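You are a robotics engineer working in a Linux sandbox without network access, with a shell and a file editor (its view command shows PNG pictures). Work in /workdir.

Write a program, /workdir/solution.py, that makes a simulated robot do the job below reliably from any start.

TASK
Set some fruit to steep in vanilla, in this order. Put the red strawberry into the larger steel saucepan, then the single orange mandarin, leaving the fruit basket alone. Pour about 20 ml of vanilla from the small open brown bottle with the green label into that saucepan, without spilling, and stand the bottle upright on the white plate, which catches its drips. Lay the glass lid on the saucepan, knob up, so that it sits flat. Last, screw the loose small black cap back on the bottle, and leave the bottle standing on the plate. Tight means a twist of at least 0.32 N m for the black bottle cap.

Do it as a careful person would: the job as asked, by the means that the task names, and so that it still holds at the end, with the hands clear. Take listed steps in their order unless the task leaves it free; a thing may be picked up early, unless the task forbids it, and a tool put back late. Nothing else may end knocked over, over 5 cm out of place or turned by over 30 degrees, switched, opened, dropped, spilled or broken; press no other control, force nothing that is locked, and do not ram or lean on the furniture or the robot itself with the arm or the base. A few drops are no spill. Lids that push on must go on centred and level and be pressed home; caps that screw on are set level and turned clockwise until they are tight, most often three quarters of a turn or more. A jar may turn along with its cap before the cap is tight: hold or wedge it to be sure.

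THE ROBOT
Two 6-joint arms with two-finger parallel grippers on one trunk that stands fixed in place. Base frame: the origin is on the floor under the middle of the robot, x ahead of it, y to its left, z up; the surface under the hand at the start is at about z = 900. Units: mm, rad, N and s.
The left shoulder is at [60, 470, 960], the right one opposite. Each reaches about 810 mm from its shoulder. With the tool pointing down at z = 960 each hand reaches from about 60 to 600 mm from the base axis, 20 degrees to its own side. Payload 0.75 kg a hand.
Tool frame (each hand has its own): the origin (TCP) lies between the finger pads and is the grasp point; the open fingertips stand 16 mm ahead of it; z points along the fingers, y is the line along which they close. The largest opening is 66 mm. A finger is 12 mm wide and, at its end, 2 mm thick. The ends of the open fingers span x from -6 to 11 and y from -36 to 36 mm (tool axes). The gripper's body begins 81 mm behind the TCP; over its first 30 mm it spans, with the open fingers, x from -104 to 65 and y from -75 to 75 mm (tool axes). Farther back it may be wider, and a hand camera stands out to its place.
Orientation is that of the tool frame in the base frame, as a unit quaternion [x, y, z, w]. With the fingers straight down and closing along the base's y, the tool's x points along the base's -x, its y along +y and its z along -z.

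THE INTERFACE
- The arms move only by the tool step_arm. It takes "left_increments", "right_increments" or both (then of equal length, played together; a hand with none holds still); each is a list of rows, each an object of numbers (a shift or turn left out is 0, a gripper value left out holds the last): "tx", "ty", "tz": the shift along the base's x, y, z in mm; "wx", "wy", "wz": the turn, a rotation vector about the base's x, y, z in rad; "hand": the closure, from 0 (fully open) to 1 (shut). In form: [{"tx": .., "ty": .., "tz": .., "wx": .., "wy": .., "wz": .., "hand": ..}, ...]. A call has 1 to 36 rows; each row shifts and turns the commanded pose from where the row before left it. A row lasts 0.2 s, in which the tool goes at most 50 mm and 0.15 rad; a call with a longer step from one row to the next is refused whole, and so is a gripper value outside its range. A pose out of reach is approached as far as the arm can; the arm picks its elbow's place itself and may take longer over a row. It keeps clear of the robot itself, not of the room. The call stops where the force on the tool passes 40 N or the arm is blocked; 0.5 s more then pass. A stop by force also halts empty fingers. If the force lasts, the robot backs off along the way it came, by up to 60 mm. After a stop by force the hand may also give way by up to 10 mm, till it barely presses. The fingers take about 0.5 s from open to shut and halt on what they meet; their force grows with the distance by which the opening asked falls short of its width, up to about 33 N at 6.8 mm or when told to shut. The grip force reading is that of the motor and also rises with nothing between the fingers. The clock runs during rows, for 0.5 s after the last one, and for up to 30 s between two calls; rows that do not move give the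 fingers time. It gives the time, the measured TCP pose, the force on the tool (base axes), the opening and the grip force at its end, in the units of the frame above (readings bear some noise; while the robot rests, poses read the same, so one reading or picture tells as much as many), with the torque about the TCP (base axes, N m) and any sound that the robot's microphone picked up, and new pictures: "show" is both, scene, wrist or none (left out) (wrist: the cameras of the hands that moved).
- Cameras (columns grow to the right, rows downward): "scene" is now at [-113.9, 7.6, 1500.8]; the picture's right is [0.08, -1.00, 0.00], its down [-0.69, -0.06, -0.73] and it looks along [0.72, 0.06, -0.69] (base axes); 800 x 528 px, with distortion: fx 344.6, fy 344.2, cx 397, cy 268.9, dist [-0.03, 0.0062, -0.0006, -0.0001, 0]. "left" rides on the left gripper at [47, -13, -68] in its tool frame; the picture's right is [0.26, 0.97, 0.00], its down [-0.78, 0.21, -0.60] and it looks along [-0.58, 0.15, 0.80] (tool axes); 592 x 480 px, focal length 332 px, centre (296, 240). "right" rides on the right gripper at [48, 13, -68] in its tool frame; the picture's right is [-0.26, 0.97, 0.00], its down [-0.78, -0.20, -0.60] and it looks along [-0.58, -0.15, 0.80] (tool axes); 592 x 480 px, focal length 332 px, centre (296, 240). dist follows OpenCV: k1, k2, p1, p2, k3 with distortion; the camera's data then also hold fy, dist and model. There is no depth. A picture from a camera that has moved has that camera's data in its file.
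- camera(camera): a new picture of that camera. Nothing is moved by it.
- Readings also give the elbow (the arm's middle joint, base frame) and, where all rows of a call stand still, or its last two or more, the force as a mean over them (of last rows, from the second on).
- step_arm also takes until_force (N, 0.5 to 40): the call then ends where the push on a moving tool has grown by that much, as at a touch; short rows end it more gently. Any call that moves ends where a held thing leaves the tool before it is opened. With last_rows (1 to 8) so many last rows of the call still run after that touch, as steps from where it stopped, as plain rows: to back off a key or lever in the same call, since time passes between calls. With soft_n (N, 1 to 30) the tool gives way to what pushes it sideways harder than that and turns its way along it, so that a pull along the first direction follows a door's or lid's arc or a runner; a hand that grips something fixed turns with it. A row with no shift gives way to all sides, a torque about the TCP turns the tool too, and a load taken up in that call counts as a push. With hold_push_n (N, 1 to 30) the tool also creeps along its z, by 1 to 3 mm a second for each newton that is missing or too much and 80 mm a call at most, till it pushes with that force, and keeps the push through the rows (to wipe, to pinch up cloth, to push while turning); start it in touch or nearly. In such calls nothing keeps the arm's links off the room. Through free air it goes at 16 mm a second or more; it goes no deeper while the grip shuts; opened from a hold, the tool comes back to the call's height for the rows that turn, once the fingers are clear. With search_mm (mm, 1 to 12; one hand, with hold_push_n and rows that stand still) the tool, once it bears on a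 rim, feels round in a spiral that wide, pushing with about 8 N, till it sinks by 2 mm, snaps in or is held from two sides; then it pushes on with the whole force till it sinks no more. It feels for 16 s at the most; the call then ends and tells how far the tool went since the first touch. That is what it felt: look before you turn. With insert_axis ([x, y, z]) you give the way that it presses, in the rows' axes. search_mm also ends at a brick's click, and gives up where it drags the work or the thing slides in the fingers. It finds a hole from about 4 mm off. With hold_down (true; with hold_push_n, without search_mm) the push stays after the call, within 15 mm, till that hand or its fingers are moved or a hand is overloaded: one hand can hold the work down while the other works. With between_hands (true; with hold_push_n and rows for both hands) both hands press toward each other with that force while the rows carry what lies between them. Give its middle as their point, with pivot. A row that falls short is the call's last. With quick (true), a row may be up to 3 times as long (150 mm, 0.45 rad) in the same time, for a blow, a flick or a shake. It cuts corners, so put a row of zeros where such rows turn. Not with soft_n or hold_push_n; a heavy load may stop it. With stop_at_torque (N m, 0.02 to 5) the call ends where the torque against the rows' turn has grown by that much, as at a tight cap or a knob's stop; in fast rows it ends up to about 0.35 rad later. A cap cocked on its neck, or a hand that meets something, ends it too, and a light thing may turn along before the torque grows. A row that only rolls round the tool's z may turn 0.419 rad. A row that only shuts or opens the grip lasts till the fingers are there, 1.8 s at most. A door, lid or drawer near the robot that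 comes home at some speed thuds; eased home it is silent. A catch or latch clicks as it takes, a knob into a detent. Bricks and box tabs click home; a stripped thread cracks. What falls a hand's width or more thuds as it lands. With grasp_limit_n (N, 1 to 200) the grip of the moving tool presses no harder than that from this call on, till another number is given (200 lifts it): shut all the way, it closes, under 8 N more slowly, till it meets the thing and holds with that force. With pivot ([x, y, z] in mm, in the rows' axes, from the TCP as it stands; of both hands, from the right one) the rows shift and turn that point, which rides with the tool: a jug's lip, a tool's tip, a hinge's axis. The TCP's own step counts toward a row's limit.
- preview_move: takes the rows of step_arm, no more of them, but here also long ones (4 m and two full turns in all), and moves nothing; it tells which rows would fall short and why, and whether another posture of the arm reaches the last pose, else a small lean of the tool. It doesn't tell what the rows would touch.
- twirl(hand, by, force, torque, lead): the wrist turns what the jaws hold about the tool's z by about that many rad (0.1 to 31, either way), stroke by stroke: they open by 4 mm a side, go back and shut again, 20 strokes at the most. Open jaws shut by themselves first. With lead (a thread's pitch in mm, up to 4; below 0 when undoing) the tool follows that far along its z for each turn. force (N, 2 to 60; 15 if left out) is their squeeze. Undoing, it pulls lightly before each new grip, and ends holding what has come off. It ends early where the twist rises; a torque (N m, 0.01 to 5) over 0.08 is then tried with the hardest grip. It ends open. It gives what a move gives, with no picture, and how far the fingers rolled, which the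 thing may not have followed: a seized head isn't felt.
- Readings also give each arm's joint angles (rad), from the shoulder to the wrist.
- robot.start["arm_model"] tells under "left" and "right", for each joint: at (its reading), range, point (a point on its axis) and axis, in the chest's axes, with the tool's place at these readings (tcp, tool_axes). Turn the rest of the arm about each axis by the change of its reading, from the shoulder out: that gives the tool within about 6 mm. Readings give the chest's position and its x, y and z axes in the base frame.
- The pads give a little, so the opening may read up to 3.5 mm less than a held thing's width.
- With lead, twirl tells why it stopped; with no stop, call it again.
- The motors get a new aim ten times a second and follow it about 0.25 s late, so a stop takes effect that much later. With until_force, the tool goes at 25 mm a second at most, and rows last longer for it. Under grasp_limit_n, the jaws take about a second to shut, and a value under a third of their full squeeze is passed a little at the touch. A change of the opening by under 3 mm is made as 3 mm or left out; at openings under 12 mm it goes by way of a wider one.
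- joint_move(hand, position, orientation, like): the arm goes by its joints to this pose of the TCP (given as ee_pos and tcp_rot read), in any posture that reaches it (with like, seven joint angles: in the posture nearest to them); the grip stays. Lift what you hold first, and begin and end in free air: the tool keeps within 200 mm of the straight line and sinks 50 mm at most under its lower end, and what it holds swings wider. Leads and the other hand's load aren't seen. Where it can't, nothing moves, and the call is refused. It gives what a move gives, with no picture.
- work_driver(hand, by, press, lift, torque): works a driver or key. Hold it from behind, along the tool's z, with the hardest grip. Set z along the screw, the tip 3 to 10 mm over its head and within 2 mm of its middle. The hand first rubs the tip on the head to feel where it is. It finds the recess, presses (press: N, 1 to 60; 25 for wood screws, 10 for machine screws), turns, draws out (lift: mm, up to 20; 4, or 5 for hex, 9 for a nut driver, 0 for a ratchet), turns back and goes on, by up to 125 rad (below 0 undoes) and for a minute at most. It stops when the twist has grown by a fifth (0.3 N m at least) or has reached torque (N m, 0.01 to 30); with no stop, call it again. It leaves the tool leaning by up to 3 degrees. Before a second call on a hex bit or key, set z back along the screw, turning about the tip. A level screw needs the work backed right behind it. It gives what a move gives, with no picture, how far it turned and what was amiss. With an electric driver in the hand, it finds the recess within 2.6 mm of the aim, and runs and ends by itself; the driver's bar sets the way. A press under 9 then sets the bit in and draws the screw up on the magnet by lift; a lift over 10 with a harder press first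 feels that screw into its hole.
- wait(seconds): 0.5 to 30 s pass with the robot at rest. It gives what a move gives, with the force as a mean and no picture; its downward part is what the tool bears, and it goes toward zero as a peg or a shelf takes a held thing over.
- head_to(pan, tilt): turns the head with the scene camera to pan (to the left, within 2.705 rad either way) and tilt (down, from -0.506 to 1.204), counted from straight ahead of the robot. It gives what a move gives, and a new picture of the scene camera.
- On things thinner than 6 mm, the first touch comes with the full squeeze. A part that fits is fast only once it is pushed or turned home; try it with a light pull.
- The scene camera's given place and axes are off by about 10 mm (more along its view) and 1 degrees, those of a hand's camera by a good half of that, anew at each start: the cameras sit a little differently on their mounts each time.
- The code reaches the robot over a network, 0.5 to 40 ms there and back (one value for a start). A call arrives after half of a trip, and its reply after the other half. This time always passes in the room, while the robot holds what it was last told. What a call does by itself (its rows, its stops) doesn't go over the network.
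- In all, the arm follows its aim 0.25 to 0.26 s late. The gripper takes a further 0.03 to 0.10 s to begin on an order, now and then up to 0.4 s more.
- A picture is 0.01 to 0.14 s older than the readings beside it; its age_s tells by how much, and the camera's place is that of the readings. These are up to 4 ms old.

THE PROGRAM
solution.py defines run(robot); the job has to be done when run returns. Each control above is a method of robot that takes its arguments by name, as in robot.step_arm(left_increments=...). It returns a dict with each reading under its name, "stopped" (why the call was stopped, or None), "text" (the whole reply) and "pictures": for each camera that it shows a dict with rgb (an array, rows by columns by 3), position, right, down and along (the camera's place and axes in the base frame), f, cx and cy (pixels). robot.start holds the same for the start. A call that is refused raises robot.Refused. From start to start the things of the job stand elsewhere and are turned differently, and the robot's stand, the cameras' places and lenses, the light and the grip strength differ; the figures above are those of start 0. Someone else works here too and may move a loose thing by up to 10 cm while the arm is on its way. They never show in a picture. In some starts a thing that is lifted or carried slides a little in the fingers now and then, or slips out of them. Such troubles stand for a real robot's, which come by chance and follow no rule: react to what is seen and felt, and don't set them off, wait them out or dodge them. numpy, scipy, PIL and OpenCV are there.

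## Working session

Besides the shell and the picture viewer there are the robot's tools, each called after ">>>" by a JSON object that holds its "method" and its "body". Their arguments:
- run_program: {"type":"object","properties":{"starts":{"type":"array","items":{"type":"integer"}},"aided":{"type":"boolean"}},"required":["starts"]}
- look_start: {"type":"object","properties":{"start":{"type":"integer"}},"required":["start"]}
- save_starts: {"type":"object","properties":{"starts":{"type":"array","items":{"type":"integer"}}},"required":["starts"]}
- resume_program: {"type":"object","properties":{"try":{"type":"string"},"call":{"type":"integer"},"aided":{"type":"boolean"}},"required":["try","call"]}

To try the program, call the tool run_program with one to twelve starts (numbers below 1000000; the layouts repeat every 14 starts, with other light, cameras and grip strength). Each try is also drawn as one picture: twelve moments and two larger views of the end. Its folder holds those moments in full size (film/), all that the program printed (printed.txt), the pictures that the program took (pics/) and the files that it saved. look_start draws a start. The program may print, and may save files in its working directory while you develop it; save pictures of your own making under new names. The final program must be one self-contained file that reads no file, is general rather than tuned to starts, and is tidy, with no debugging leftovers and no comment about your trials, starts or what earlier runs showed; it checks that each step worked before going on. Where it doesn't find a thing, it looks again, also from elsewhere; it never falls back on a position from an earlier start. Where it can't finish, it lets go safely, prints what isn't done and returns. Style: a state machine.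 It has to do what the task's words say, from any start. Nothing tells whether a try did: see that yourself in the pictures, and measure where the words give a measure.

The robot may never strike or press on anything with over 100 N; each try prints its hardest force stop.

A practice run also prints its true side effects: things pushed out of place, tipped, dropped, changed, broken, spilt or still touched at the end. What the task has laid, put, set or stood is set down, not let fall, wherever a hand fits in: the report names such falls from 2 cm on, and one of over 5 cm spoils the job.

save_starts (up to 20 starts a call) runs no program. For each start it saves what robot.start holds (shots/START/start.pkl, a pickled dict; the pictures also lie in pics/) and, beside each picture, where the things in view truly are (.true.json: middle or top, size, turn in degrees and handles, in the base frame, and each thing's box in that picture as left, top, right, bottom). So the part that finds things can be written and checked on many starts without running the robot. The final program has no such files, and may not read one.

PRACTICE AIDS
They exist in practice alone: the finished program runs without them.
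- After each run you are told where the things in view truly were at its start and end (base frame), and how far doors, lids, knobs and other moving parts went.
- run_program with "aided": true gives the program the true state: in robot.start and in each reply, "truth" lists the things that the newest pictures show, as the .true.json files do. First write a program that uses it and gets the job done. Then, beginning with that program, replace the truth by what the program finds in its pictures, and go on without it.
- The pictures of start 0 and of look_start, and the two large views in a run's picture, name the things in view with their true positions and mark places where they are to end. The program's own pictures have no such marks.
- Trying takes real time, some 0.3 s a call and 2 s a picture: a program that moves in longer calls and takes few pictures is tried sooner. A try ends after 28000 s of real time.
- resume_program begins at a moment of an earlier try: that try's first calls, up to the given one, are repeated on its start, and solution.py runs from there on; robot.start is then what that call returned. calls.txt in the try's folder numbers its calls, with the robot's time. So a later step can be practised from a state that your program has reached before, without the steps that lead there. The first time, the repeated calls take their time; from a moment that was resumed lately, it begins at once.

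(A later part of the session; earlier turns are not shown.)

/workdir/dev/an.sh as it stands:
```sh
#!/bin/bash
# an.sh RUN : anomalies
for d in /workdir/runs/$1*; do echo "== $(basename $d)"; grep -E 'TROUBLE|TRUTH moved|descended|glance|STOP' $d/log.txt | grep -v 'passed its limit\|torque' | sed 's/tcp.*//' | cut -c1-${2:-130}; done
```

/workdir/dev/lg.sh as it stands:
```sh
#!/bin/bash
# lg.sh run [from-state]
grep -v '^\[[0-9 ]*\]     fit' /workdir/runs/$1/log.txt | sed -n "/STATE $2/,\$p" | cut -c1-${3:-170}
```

```bash
cd /workdir/dev; for s in 29 35 37 38 39 40; do echo == $s; grep pouring ../runs/049_start$s/log.txt | tail -7 | sed 's/.*tilt \([0-9.]*\) stains \([0-9]*\).*/\1:\2/' | tr '\n' ' '; echo; grep -E ' calm ' ../runs/049_start$s/log.txt | awk '{printf "%.0f ",$NF}'; echo; grep 'STATE' ../runs/049_start$s/log.txt | awk 'NR==3{print} END{print}'; done; ./an.sh 049; ./lg.sh 049_start39 hold_bottle 200 | grep -v FRUIT | head -60
```

```text
== 29
86.7:12 87.1:40 87.1:47 87.3:70 87.5:174 91.1:660 91.1:509 
9 11 
[43 63] STATE take_fruit rss 323 297
[388 545] STATE await_calm rss 329 329
== 35
82.9:0 83.1:1 83.5:26 83.8:51 84.2:339 87.5:1250 87.5:1615 
10 9 
[43 61] STATE draw_pan rss 316 308
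[391 561] STATE await_calm rss 362 321
== 37
84.8:1 84.8:19 85.3:91 85.9:110 85.9:189 89.0:965 89.0:573 
4314 4500 6113 4017 3110 4189 4658 4274 2564 4874 2 2 
[43 63] STATE draw_pan rss 328 302
[394 602] STATE await_calm rss 364 295
== 38
82.3:1 82.2:4 82.3:3 83.0:5 83.3:277 87.0:1035 87.0:1083 
10 6 
[43 62] STATE draw_pan rss 331 297
[374 565] STATE await_calm rss 378 315
== 39
86.3:0 86.3:15 86.8:31 87.3:144 87.3:415 91.0:959 91.0:500 
8 8 
[43 60] STATE draw_pan rss 332 268
[500 708] STATE await_calm rss 354 278
== 40
85.2:8 85.3:8 85.6:13 86.2:117 86.4:209 90.0:1689 89.9:1435 
9 6 
[43 62] STATE draw_pan rss 337 282
[488 674] STATE await_calm rss 397 369
== 049_start29
[81 144]   descended fall 14 [1.7 0.3 1.9] [0.2 0.1 0.1]
[82 146] TRUTH moved strawberry [655.0, 139.0, 938.0] [650.0, 135.0, 928.0] 42 
[105 184]   descended fall 27 [-0.9 -0.4  6.8] [-0.4 -0.2 -0.2]
[106 186] TRUTH moved mandarin [616.0, 149.0, 944.0] [615.0, 154.0, 936.0] 56 
== 049_start35
[58 101] TRUTH moved saucepan [698.0, 15.0, 949.0] [695.0, 6.0, 949.0] 0 
[59 104] TRUTH moved saucepan [695.0, 6.0, 949.0] [657.0, 23.0, 949.0] 0 
[82 140] TRUTH moved strawberry [379.0, -15.0, 932.0] [379.0, -15.0, 928.0] 0 
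[102 171]   descended fall 21 [ 1.2 -1.3  2.4] [ 0.1 -0.  -0.1]
[103 172] TRUTH moved strawberry [603.0, 25.0, 946.0] [612.0, 18.0, 927.0] 0 
[129 214]   descended fall 29 [-0.8  0.4 -3.2] [ 0.3  0.8 -0.2]
[130 216] TRUTH moved mandarin [573.0, 36.0, 959.0] [578.0, 30.0, 928.0] 0 
[326 477] TRUTH moved black bottle cap [357.0, -51.0, 1028.0] [354.0, -53.0, 1028.0] 1 
[367 515] TRUTH moved black bottle cap [354.0, -52.0, 1027.0] [357.0, -50.0, 1027.0] 2 
[368 520] TRUTH moved black bottle cap [357.0, -50.0, 1027.0] [354.0, -52.0, 1028.0] 2 
[384 546] TRUTH moved black bottle cap [354.0, -51.0, 1025.0] [379.0, -18.0, 1031.0] 2 
[386 548] TRUTH moved black bottle cap [378.0, -18.0, 1030.0] [375.0, -18.0, 1028.0] 2 
[387 551] TRUTH moved vanilla extract bottle [376.0, -20.0, 971.0] [375.0, -22.0, 968.0] 0 
[387 551] TRUTH moved black bottle cap [375.0, -18.0, 1028.0] [375.0, -22.0, 1025.0] 0 
== 049_start37
[48 93] TRUTH moved saucepan [693.0, -20.0, 949.0] [767.0, 20.0, 949.0] 0 
[49 93] TROUBLE draw_pan the pan is not where it was
[62 114] TRUTH moved saucepan [767.0, 20.0, 949.0] [771.0, 20.0, 949.0] 0 
[63 120] TRUTH moved saucepan [771.0, 20.0, 949.0] [674.0, -57.0, 949.0] 0 
[89 163]   descended fall 23 [-0.2 -1.9 -2.2] [-0.6  0.7  0.1]
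[90 165] TRUTH moved strawberry [626.0, -43.0, 950.0] [635.0, -54.0, 929.0] 49 
[139 245]   descended fall 29 [-0.3  1.2  1.6] [-0.2  0.4  0. ]
[140 248] TRUTH moved mandarin [587.0, -60.0, 954.0] [594.0, -51.0, 928.0] 0 
[362 541] TRUTH moved black bottle cap [384.0, -79.0, 1029.0] [380.0, -81.0, 1029.0] 1 
[369 554] TRUTH moved black bottle cap [383.0, -79.0, 1028.0] [380.0, -81.0, 1028.0] 1 
[388 589] TRUTH moved black bottle cap [382.0, -80.0, 1025.0] [399.0, -61.0, 1025.0] 2 
[389 591] TRUTH moved black bottle cap [399.0, -61.0, 1025.0] [400.0, -57.0, 1025.0] 1 
== 049_start38
[54 100] TRUTH moved saucepan [693.0, 30.0, 949.0] [693.0, 21.0, 949.0] 0 
[55 102] TRUTH moved saucepan [693.0, 21.0, 949.0] [654.0, 40.0, 949.0] 0 
[58 109] TRUTH moved saucepan [654.0, 40.0, 949.0] [741.0, 6.0, 949.0] 0 
[67 121] TRUTH moved saucepan [741.0, 6.0, 949.0] [744.0, 4.0, 949.0] 0 
[68 126] TRUTH moved saucepan [744.0, 4.0, 949.0] [658.0, 36.0, 949.0] 0 
[115 197]   descended fall 13 [ 0.5  0.7 -0.2] [0.5 0.6 0.2]
[116 198] TRUTH moved strawberry [606.0, 43.0, 939.0] [610.0, 39.0, 927.0] 0 
[140 238]   descended fall 26 [-1.9 -0.6  0.9] [0.  0.5 0.1]
[141 239] TRUTH moved mandarin [574.0, 55.0, 953.0] [585.0, 49.0, 928.0] 0 
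[368 551] TRUTH moved black bottle cap [365.0, -48.0, 1026.0] [395.0, -9.0, 1026.0] 1 
== 049_start39
[53 96] TRUTH moved saucepan [692.0, 95.0, 949.0] [693.0, 91.0, 949.0] 0 
[54 97] TRUTH moved saucepan [693.0, 91.0, 949.0] [678.0, 93.0, 949.0] 0 
[99 165]   descended fall 7 [1.1 1.4 0.3] [0.1 0.3 0.3]
[100 166] TRUTH moved strawberry [633.0, 65.0, 936.0] [643.0, 60.0, 927.0] 0 
[124 205]   descended fall 16 [ 0.4 -0.8  4.3] [-0.   0.1  0.1]
[125 207] TRUTH moved mandarin [602.0, 92.0, 941.0] [606.0, 89.0, 928.0] 0 
[387 532] TRUTH moved black bottle cap [347.0, -34.0, 1026.0] [341.0, -32.0, 1027.0] 3 
[392 535] TROUBLE tighten_cap the fingers have lost the cap
[398 548] TRUTH moved black bottle cap [342.0, -31.0, 1025.0] [365.0, 5.0, 1027.0] 2 
[400 551] TRUTH moved vanilla extract bottle [364.0, 4.0, 969.0] [363.0, 1.0, 968.0] 0 
[400 551] TRUTH moved black bottle cap [365.0, 5.0, 1025.0] [363.0, 1.0, 1025.0] 0 
[417 578] TRUTH moved black bottle cap [363.0, 1.0, 1025.0] [352.0, -29.0, 1030.0] 1 
[418 580] TRUTH moved black bottle cap [352.0, -29.0, 1030.0] [351.0, -30.0, 1025.0] 2 
[432 605] TRUTH moved black bottle cap [351.0, -31.0, 1025.0] [344.0, -32.0, 1027.0] 3 
[433 605] TROUBLE tighten_cap the fingers have lost the cap
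[438 618] TRUTH moved black bottle cap [343.0, -32.0, 1026.0] [369.0, 5.0, 1035.0] 2 
[439 620] TRUTH moved black bottle cap [369.0, 5.0, 1035.0] [369.0, 9.0, 1025.0] 3 
[440 621] TRUTH moved vanilla extract bottle [370.0, 7.0, 969.0] [372.0, 4.0, 968.0] 0 
[440 621] TRUTH moved black bottle cap [369.0, 9.0, 1025.0] [372.0, 4.0, 1025.0] 0 
[457 649] TRUTH moved black bottle cap [372.0, 3.0, 1025.0] [352.0, -30.0, 1031.0] 1 
[458 650] TRUTH moved black bottle cap [352.0, -30.0, 1031.0] [351.0, -31.0, 1025.0] 2 
[472 676] TRUTH moved black bottle cap [350.0, -31.0, 1025.0] [348.0, -34.0, 1027.0] 2 
[495 699] TRUTH moved black bottle cap [349.0, -33.0, 1025.0] [375.0, 5.0, 1025.0] 1 
== 049_start40
[53 98] TRUTH moved saucepan [693.0, 30.0, 949.0] [695.0, 26.0, 949.0] 0 
[54 101] TRUTH moved saucepan [695.0, 26.0, 949.0] [657.0, 43.0, 949.0] 0 
[57 108] TRUTH moved saucepan [656.0, 43.0, 949.0] [647.0, -55.0, 949.0] 0 
[69 124] TRUTH moved saucepan [647.0, -55.0, 949.0] [648.0, -63.0, 949.0] 0 
[70 129] TRUTH moved saucepan [648.0, -63.0, 949.0] [640.0, 15.0, 949.0] 0 
[86 160] TRUTH moved saucepan [640.0, 15.0, 949.0] [643.0, 19.0, 949.0] 0 
[87 162] TRUTH moved saucepan [643.0, 19.0, 949.0] [656.0, 37.0, 949.0] 0 
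[134 232]   descended fall 16 [ 0.2 -0.3  2.1] [-0.2 -0.2  0.3]
[135 234] TRUTH moved strawberry [603.0, 53.0, 938.0] [611.0, 47.0, 927.0] 0 
[157 272]   descended fall 27 [ 2.1 -1.   0.8] [0.2 0.  0.2]
[158 275] TRUTH moved mandarin [567.0, 62.0, 953.0] [573.0, 57.0, 928.0] 0 
[369 551] TRUTH moved black bottle cap [348.0, 33.0, 1028.0] [347.0, 35.0, 1031.0] 1 
[404 584] TRUTH moved black bottle cap [347.0, 33.0, 1029.0] [347.0, 36.0, 1033.0] 1 
[439 617] TRUTH moved black bottle cap [348.0, 34.0, 1032.0] [347.0, 36.0, 1036.0] 3 
[481 659] TRUTH moved black bottle cap [349.0, 33.0, 1034.0] [372.0, -2.0, 1036.0] 2 
[482 661] TRUTH moved black bottle cap [372.0, -2.0, 1036.0] [370.0, -4.0, 1029.0] 2 
[483 662] TRUTH moved black bottle cap [370.0, -4.0, 1029.0] [371.0, -4.0, 1026.0] 2 
[484 664] TRUTH moved black bottle cap [371.0, -4.0, 1026.0] [368.0, 0.0, 1025.0] 0 
[289 404] STATE hold_bottle rss 354 301
[292 413]   sight plate [375.2   2.7 900. ] truth ([374.0, 5.0, 910.0], 0) [1447]
[294 415]   sight bottle [402.6  30.9 906. ] truth ([401.0, 33.0, 968.0], 0) [1499]
[296 420]   align bottle False [-2.3 -3.2  0.9] [-0.6 -0.3 -0.2] 1.07 0.58 ([401.0, 33.0, 968.0], 0)
[297 422]   settled left [ 0.5 -0.7  0.1] [-0.1 -0.1 -0.1] 0
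[299 423]   align bottle False [ 0.8 -0.5  0.9] [-0.3 -0.1  0. ] 0.98 0.62 ([401.0, 33.0, 968.0], 0)
[301 425]   settled left [-1.   0.   0.7] [ 0.2 -0.1  0. ] 2
[302 426]   took bottle left w47.9 tilt 75 [-1.1  0.4  1.1] [ 0.2 -0.1  0. ]
[303 426]   hold bottle w47.9 [1.  0.3 0.6] [-0.  -0.1  0.2] 0.92 0.50 False ([401.0, 32.0, 968.0], 0)
[303 426] STATE seat_cap rss 354 301
[304 430]   settled left [-0.2 -0.4 -2.5] [ 0.4 -0.1 -0. ] 0
[305 431]   shifted [354.8 -28.3 905.1] [354.1 -29.  907.5]
[309 440]   mouth [ 350.4  -36.2 1030.2] [ 0.5 -1.9  1.9] 0.58 2.00 ([352.0, -31.0, 969.0], 4)
[310 440]   hold cap w26.2 [-0.4  0.  -1.9] [-0.  -0.2 -0. ] 0.60 0.54 True ([333.0, -49.0, 1064.0], 3)
[313 444]   settled right [-0.1 -0.9 -1.6] [0.  0.  0.3] 2
[319 450]   settled right [ 0.5 -0.7 -3. ] [-0.   0.1  0. ] 4
[322 452]   seating [-0.2 -2.6 -0.1] cap-bottle [-3. -1. 70.] tilts 6 4 yaws -172.0 173.0 b [352.0, -31.0, 969.0]
[325 454]   seating [ -0.6   0.3 -18.9] cap-bottle [-2. -3. 60.] tilts 3 4 yaws -172.0 173.0 b [352.0, -31.0, 969.0]
[326 456] STATE tighten_cap rss 354 301
[329 460]   settled right [-0.7  0.2 -0.3] [ 0.1 -0.1  0. ] 1
[332 466]   stroke q5 -1.55 w 25.3 twist 0.00 -> 0.07 cap-bottle [-2. -2. 59.] tilts 3 4 yaws 120.0 172.0 b [350.0, -33.0, 970.0] False
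[336 472]   settled right [-0.3 -0.7  3.1] [ 0.3 -0.1 -0.2] 1
[339 478]   stroke q5 -1.55 w 25.4 twist 0.00 -> 0.05 cap-bottle [-3. -2. 59.] tilts 3 3 yaws 52.0 171.0 b [350.0, -33.0, 970.0] False
[343 484]   settled right [-0.8  0.1 -4.1] [-0.1  0.1 -0.1] 1
[346 490]   stroke q5 -1.54 w 25.4 twist 0.00 -> 0.08 cap-bottle [-3. -2. 58.] tilts 3 3 yaws -17.0 171.0 b [350.0, -32.0, 969.0] False
[350 496]   settled right [-0.2 -0.8 -0.5] [ 0.5 -0.3 -0.1] 1
[353 501]   stroke q5 -1.56 w 25.2 twist 0.00 -> 0.21 cap-bottle [-2. -2. 57.] tilts 3 3 yaws -84.0 170.0 b [350.0, -32.0, 969.0] False
[355 502]   stroke q5 -1.54 w 25.2 twist 0.00 -> 0.21 cap-bottle [-2. -2. 57.] tilts 3 3 yaws -85.0 170.0 b [350.0, -32.0, 969.0] False
[357 504]   stroke q5 -1.52 w 25.2 twist 0.00 -> 0.22 cap-bottle [-2. -2. 57.] tilts 3 3 yaws -86.0 170.0 b [350.0, -32.0, 969.0] False
[359 505]   stroke q5 -1.50 w 25.2 twist 0.00 -> 0.22 cap-bottle [-2. -2. 57.] tilts 3 3 yaws -87.0 169.0 b [350.0, -32.0, 969.0] False
[361 506]   stroke q5 -1.49 w 25.2 twist 0.00 -> 0.26 cap-bottle [-3. -2. 57.] tilts 3 3 yaws -88.0 169.0 b [350.0, -32.0, 969.0] False
[363 508]   stroke q5 -1.47 w 25.2 twist 0.00 -> 0.25 cap-bottle [-2. -2. 57.] tilts 3 3 yaws -89.0 168.0 b [349.0, -32.0, 969.0] False
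[365 509]   stroke q5 -1.45 w 25.2 twist 0.00 -> 0.27 cap-bottle [-2. -2. 57.] tilts 3 3 yaws -90.0 168.0 b [349.0, -32.0, 969.0] False
[367 510]   stroke q5 -1.43 w 25.2 twist 0.00 -> 0.33 cap-bottle [-2. -2. 57.] tilts 3 3 yaws -91.0 168.0 b [349.0, -32.0, 969.0] False
[369 512]   stroke q5 -1.41 w 25.2 twist 0.00 -> 0.31 cap-bottle [-2. -2. 57.] tilts 3 3 yaws -93.0 168.0 b [349.0, -32.0, 969.0] False
[371 513]   stroke q5 -1.39 w 25.2 twist 0.00 -> 0.37 cap-bottle [-2. -2. 57.] tilts 3 3 yaws -94.0 167.0 b [349.0, -32.0, 969.0] False
[373 514]   stroke q5 -1.37 w 25.2 twist 0.00 -> 0.32 cap-bottle [-2. -2. 57.] tilts 3 3 yaws -95.0 167.0 b [349.0, -32.0, 969.0] False
[375 516]   stroke q5 -1.35 w 25.2 twist 0.00 -> 0.36 cap-bottle [-2. -2. 57.] tilts 3 3 yaws -96.0 167.0 b [349.0, -32.0, 969.0] False
[377 517]   stroke q5 -1.34 w 25.2 twist 0.00 -> 0.39 cap-bottle [-2. -2. 57.] tilts 3 3 yaws -97.0 167.0 b [349.0, -32.0, 969.0] False
[379 518]   stroke q5 -1.31 w 25.2 twist 0.00 -> 0.43 cap-bottle [-2. -2. 57.] tilts 3 3 yaws -98.0 166.0 b [349.0, -32.0, 969.0] False
[381 520]   stroke q5 -1.30 w 25.2 twist 0.00 -> 0.44 cap-bottle [-2. -2. 56.] tilts 3 3 yaws -99.0 166.0 b [349.0, -32.0, 970.0] False
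[385 526]   settled right [-0.4 -0.  -1.4] [ 0.1 -0.2 -0. ] 1
[387 532] TRUTH moved black bottle cap [347.0, -34.0, 1026.0] [341.0, -32.0, 1027.0] 3 tcp [array([ 348.6,  -36.4, 1032.3]), array([345.5, -33.2, 970. ])]
[388 532]   stroke q5 -1.56 w 23.9 twist 0.00 -> 0.44 cap-bottle [-3. -2. 57.] tilts 3 3 yaws -133.0 144.0 b [344.0, -30.0, 970.0] False
[390 533]   stroke q5 -1.54 w 23.6 twist 0.00 -> 0.35 cap-bottle [-3. -2. 57.] tilts 3 3 yaws -133.0 144.0 b [344.0, -30.0, 970.0] False
[392 535]   stroke q5 -1.51 w 23.2 twist 0.00 -> 0.19 cap-bottle [-3. -1. 57.] tilts 3 3 yaws -132.0 144.0 b [344.0, -30.0, 969.0] False
[392 535] TROUBLE tighten_cap the fingers have lost the cap
[392 535] STATE recover rss 354 301
[398 548] TRUTH moved black bottle cap [342.0, -31.0, 1025.0] [365.0, 5.0, 1027.0] 2 tcp [array([ 356.3, -425.6, 1170.4]), array([347.8, -31.6, 970. ])]
[398 548]   settled left [1.  1.4 1.7] [-0.3 -0.7 -0.1] 0
[399 549]   shifted [374.3   0.8 904.9] [375.2   2.7 906. ]
[400 551] TRUTH moved vanilla extract bottle [364.0, 4.0, 969.0] [363.0, 1.0, 968.0] 0 tcp [array([ 355.7, -425.9, 1170.4]), array([369.2,   1.3, 970.6])]
[400 551] TRUTH moved black bottle cap [365.0, 5.0, 1025.0] [363.0, 1.0, 1025.0] 0 tcp [array([ 355.7, -425.9, 1170.4]), array([369.2,   1.3, 970.6])]
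[401 552] STATE hold_bottle rss 354 301
[405 563]   sight plate [375.    2.6 900. ] truth ([374.0, 5.0, 910.0], 0) [1546]
[407 564]   sight bottle [364.3  -0.9 906. ] truth ([363.0, 1.0, 968.0], 0) [1601]
[409 570]   align bottle False [-2.7 -2.   1.3] [-0.7 -0.2 -0. ] 0.99 0.61 ([363.0, 1.0, 968.0], 0)
[410 571]   settled left [ 0.3 -1.   1.1] [-0.5  0.1 -0.2] 0
[412 572]   align bottle False [-0.1  0.3 -1.3] [0. 0. 0.] 0.94 0.60 ([363.0, 1.0, 968.0], 0)
[413 573]   settled left [-0.3  0.4 -1. ] [0.3 0.1 0.2] 1
```

```bash
cd /workdir/dev; for s in 29 35 37 38 39 40; do echo == $s;  grep -E 'stroke|TROUBLE|STATE tighten' ../runs/049_start$s/log.txt | sed 's/.*stroke q5 \([-0-9.]*\) w \([0-9.]*\) twist 0.00 -> \([-0-9.]*\).*yaws \([-0-9]*\).0 \([-0-9]*\).0.* \([TF]\).*/\1 w\2 \3 \4 \5 \6/' | python -c "
import sys
o=[];last=None
for l in sys.stdin:
    p=l.split()
    if l.startswith('['): o.append('\n'+' '.join(p[2:4]));last=None;continue
    q=float(p[0]);rel=(int(p[3])-int(p[4]))%360
    new=last is None or not -0.001<=q-last<0.045
    o.append(('\n  q%.2f %s%s: '%(q,p[1],p[5]) if new else '')+'%s(%d,%s)'%(p[2][1:] if p[2][0]=='0' else p[2],rel,p[4]));last=q
print(' '.join(o))"; done; sed -n '/def play/,/def move/p' parts/50_arms.py; grep -n "twist" -B1 -A3 parts/50_arms.py; grep -n "TWISTING\|STEADYING\|CAP_SEAT" parts/[45]*.py
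```

```text
== 29

STATE tighten_cap 
  q0.95 w25.5F: .06(85,128) .05(18,127) .07(309,127) .10(240,127) 
  q0.92 w25.5F: .50(192,125) .50(192,125) .49(192,125) .51(192,125) .49(192,125) .44(192,125) .41(192,125) .24(192,123) .35(192,123) .42(192,123) .42(192,123) .33(192,123) .41(192,123) .46(192,123) .43(192,123) 
  q0.91 w25.5F: .54(191,123) .52(191,123) .54(191,123)
== 35

STATE tighten_cap 
  q-0.05 w25.6F: .10(217,165) 
  q-0.56 w25.3T: -0.09(178,165) .10(178,165) .08(177,165) .06(175,165) .09(174,165) .11(173,165) .11(172,165) .07(171,165) .09(170,165) .07(169,165) .06(168,165) .08(166,165) .08(165,165) .08(164,165) .08(163,165) 
  q-0.05 w25.3F: .11(96,165) 
  q-0.08 w25.6F: .53(30,165) .51(29,165) .56(28,165)
== 37

TROUBLE draw_pan 
STATE tighten_cap 
  q0.09 w25.4F: .07(140,-124) .09(71,-124) .05(2,-123) 
  q0.06 w25.4F: .58(298,-123) .60(297,-123)
== 38

STATE tighten_cap 
  q-1.54 w25.4F: .10(271,-160) .08(203,-161) 
  q-1.54 w25.7F: .07(135,-161) 
  q-1.55 w25.4F: .47(70,-161) .37(70,-162) .35(69,-162) .32(70,-164) .33(70,-165) .38(70,-166) .40(69,-166) .46(69,-166) .47(68,-166) .50(67,-166) .58(67,-166)
== 39

STATE tighten_cap 
  q-1.55 w25.3F: .07(308,172) .05(241,171) .08(172,171) 
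  q-1.56 w25.2F: .21(106,170) .21(105,170) .22(104,170) .22(104,169) .26(103,169) .25(103,168) .27(102,168) .33(101,168) .31(99,168) .37(99,167) .32(98,167) .36(97,167) .39(96,167) .43(96,166) .44(95,166) 
  q-1.56 w23.9F: .44(83,144) .35(83,144) .19(84,144) 
TROUBLE tighten_cap 
STATE tighten_cap 
  q-1.66 w22.6T: .08(84,135) 
TROUBLE tighten_cap 
STATE tighten_cap 
  q-1.65 w25.6F: .45(84,134) .36(84,134) .36(84,134) .37(84,134) .36(84,134) .35(84,134) .43(84,134) .48(84,134) .46(84,134) .54(84,134)
== 40

STATE tighten_cap 
  q0.56 w25.7F: .05(141,90) 
  q0.48 w25.4T: -0.05(79,89) .11(78,89) .10(77,89) .08(76,89) .08(75,89) .11(74,89) .08(73,89) .08(72,89) .09(71,89) .09(69,89) .10(68,89) .09(67,89) .08(66,89) .11(65,89) .10(63,89) 
  q0.54 w25.4T: -0.08(358,89) .08(357,89) .08(356,89) .09(355,89) .12(354,89) .10(352,89) .11(351,89) .09(350,89) .08(349,89) .04(348,89) .07(347,89) .05(346,89) .12(344,89) .09(343,89) .10(342,89) 
  q0.40 w25.4T: -0.05(285,88) .09(285,88) .09(284,88) .10(283,88) .14(282,88) .09(281,88) .12(280,88) .10(278,88) .05(277,88) .12(276,88) .11(275,88) .08(274,88) .05(272,88) .09(272,88) .11(270,88) 
  q0.52 w25.4F: .56(224,82) .54(224,82)
    def play(self, path, still=1, by_turns=False, **options):
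        """Moves through the path of joint angles; returns why the move was stopped, or None."""
        first = self.joints
        rows, way = self.rows_along(path, by_turns)
        rows += [{}] * still
        stopped = self.send(rows, **options)
        if stopped:
            return stopped
        band = dead_band(self.hand, self.joints)
        farthest_back = (np.vstack([first, path]) * way).min(0)
        freed = self.joints * way - farthest_back > 0.002
        self.wound = np.where(freed, way * band, np.clip(self.wound + path[-1] - self.joints, -band, band))
        return None

    def stairs(self, path):
        """The path with shoulder and elbow taking turns, whichever raises the hand first."""
        steps = [self.joints]
        for index, q in enumerate(path):
            change = (q - steps[-1])[1:3]
            if change.prod() < 0 and min(q[2], steps[-1][2]) < 1.15:
                if np.abs(change * [2, 1]).max() < 0.05 and index < len(path) - 1:
                    continue
                steps.append(np.where(np.arange(6) == 1 + change.argmax(), steps[-1], q))
            steps.append(q)
        return np.array(steps[1:])

    def move(self, path):
70-    @property
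71:    def twist(self):
72-        """The torque with which the hand turns something clockwise about the tool's z."""
73-        return -np.dot(self.rig.readings[self.hand + "_moment"], self.pose.R[:, 2])
74-
parts/40_things.py:12:CAP_SEAT = 9.7                  # how far the loose cap sinks over the neck
parts/40_things.py:135:    return [silhouette("any", np.array(CAP_PROFILE) - [0, CAP_SEAT + 2], eye, 2.5)]
parts/55_plans.py:31:STEADYING = Grip(61, 7, 47, 200, 1.8, 0.05, (75,)).hold(np.radians(75))
parts/55_plans.py:32:TWISTING = Grip(8.5, 4, 26, 12, 1.1, 0.02, (0,), 2.5).hold(0)
```

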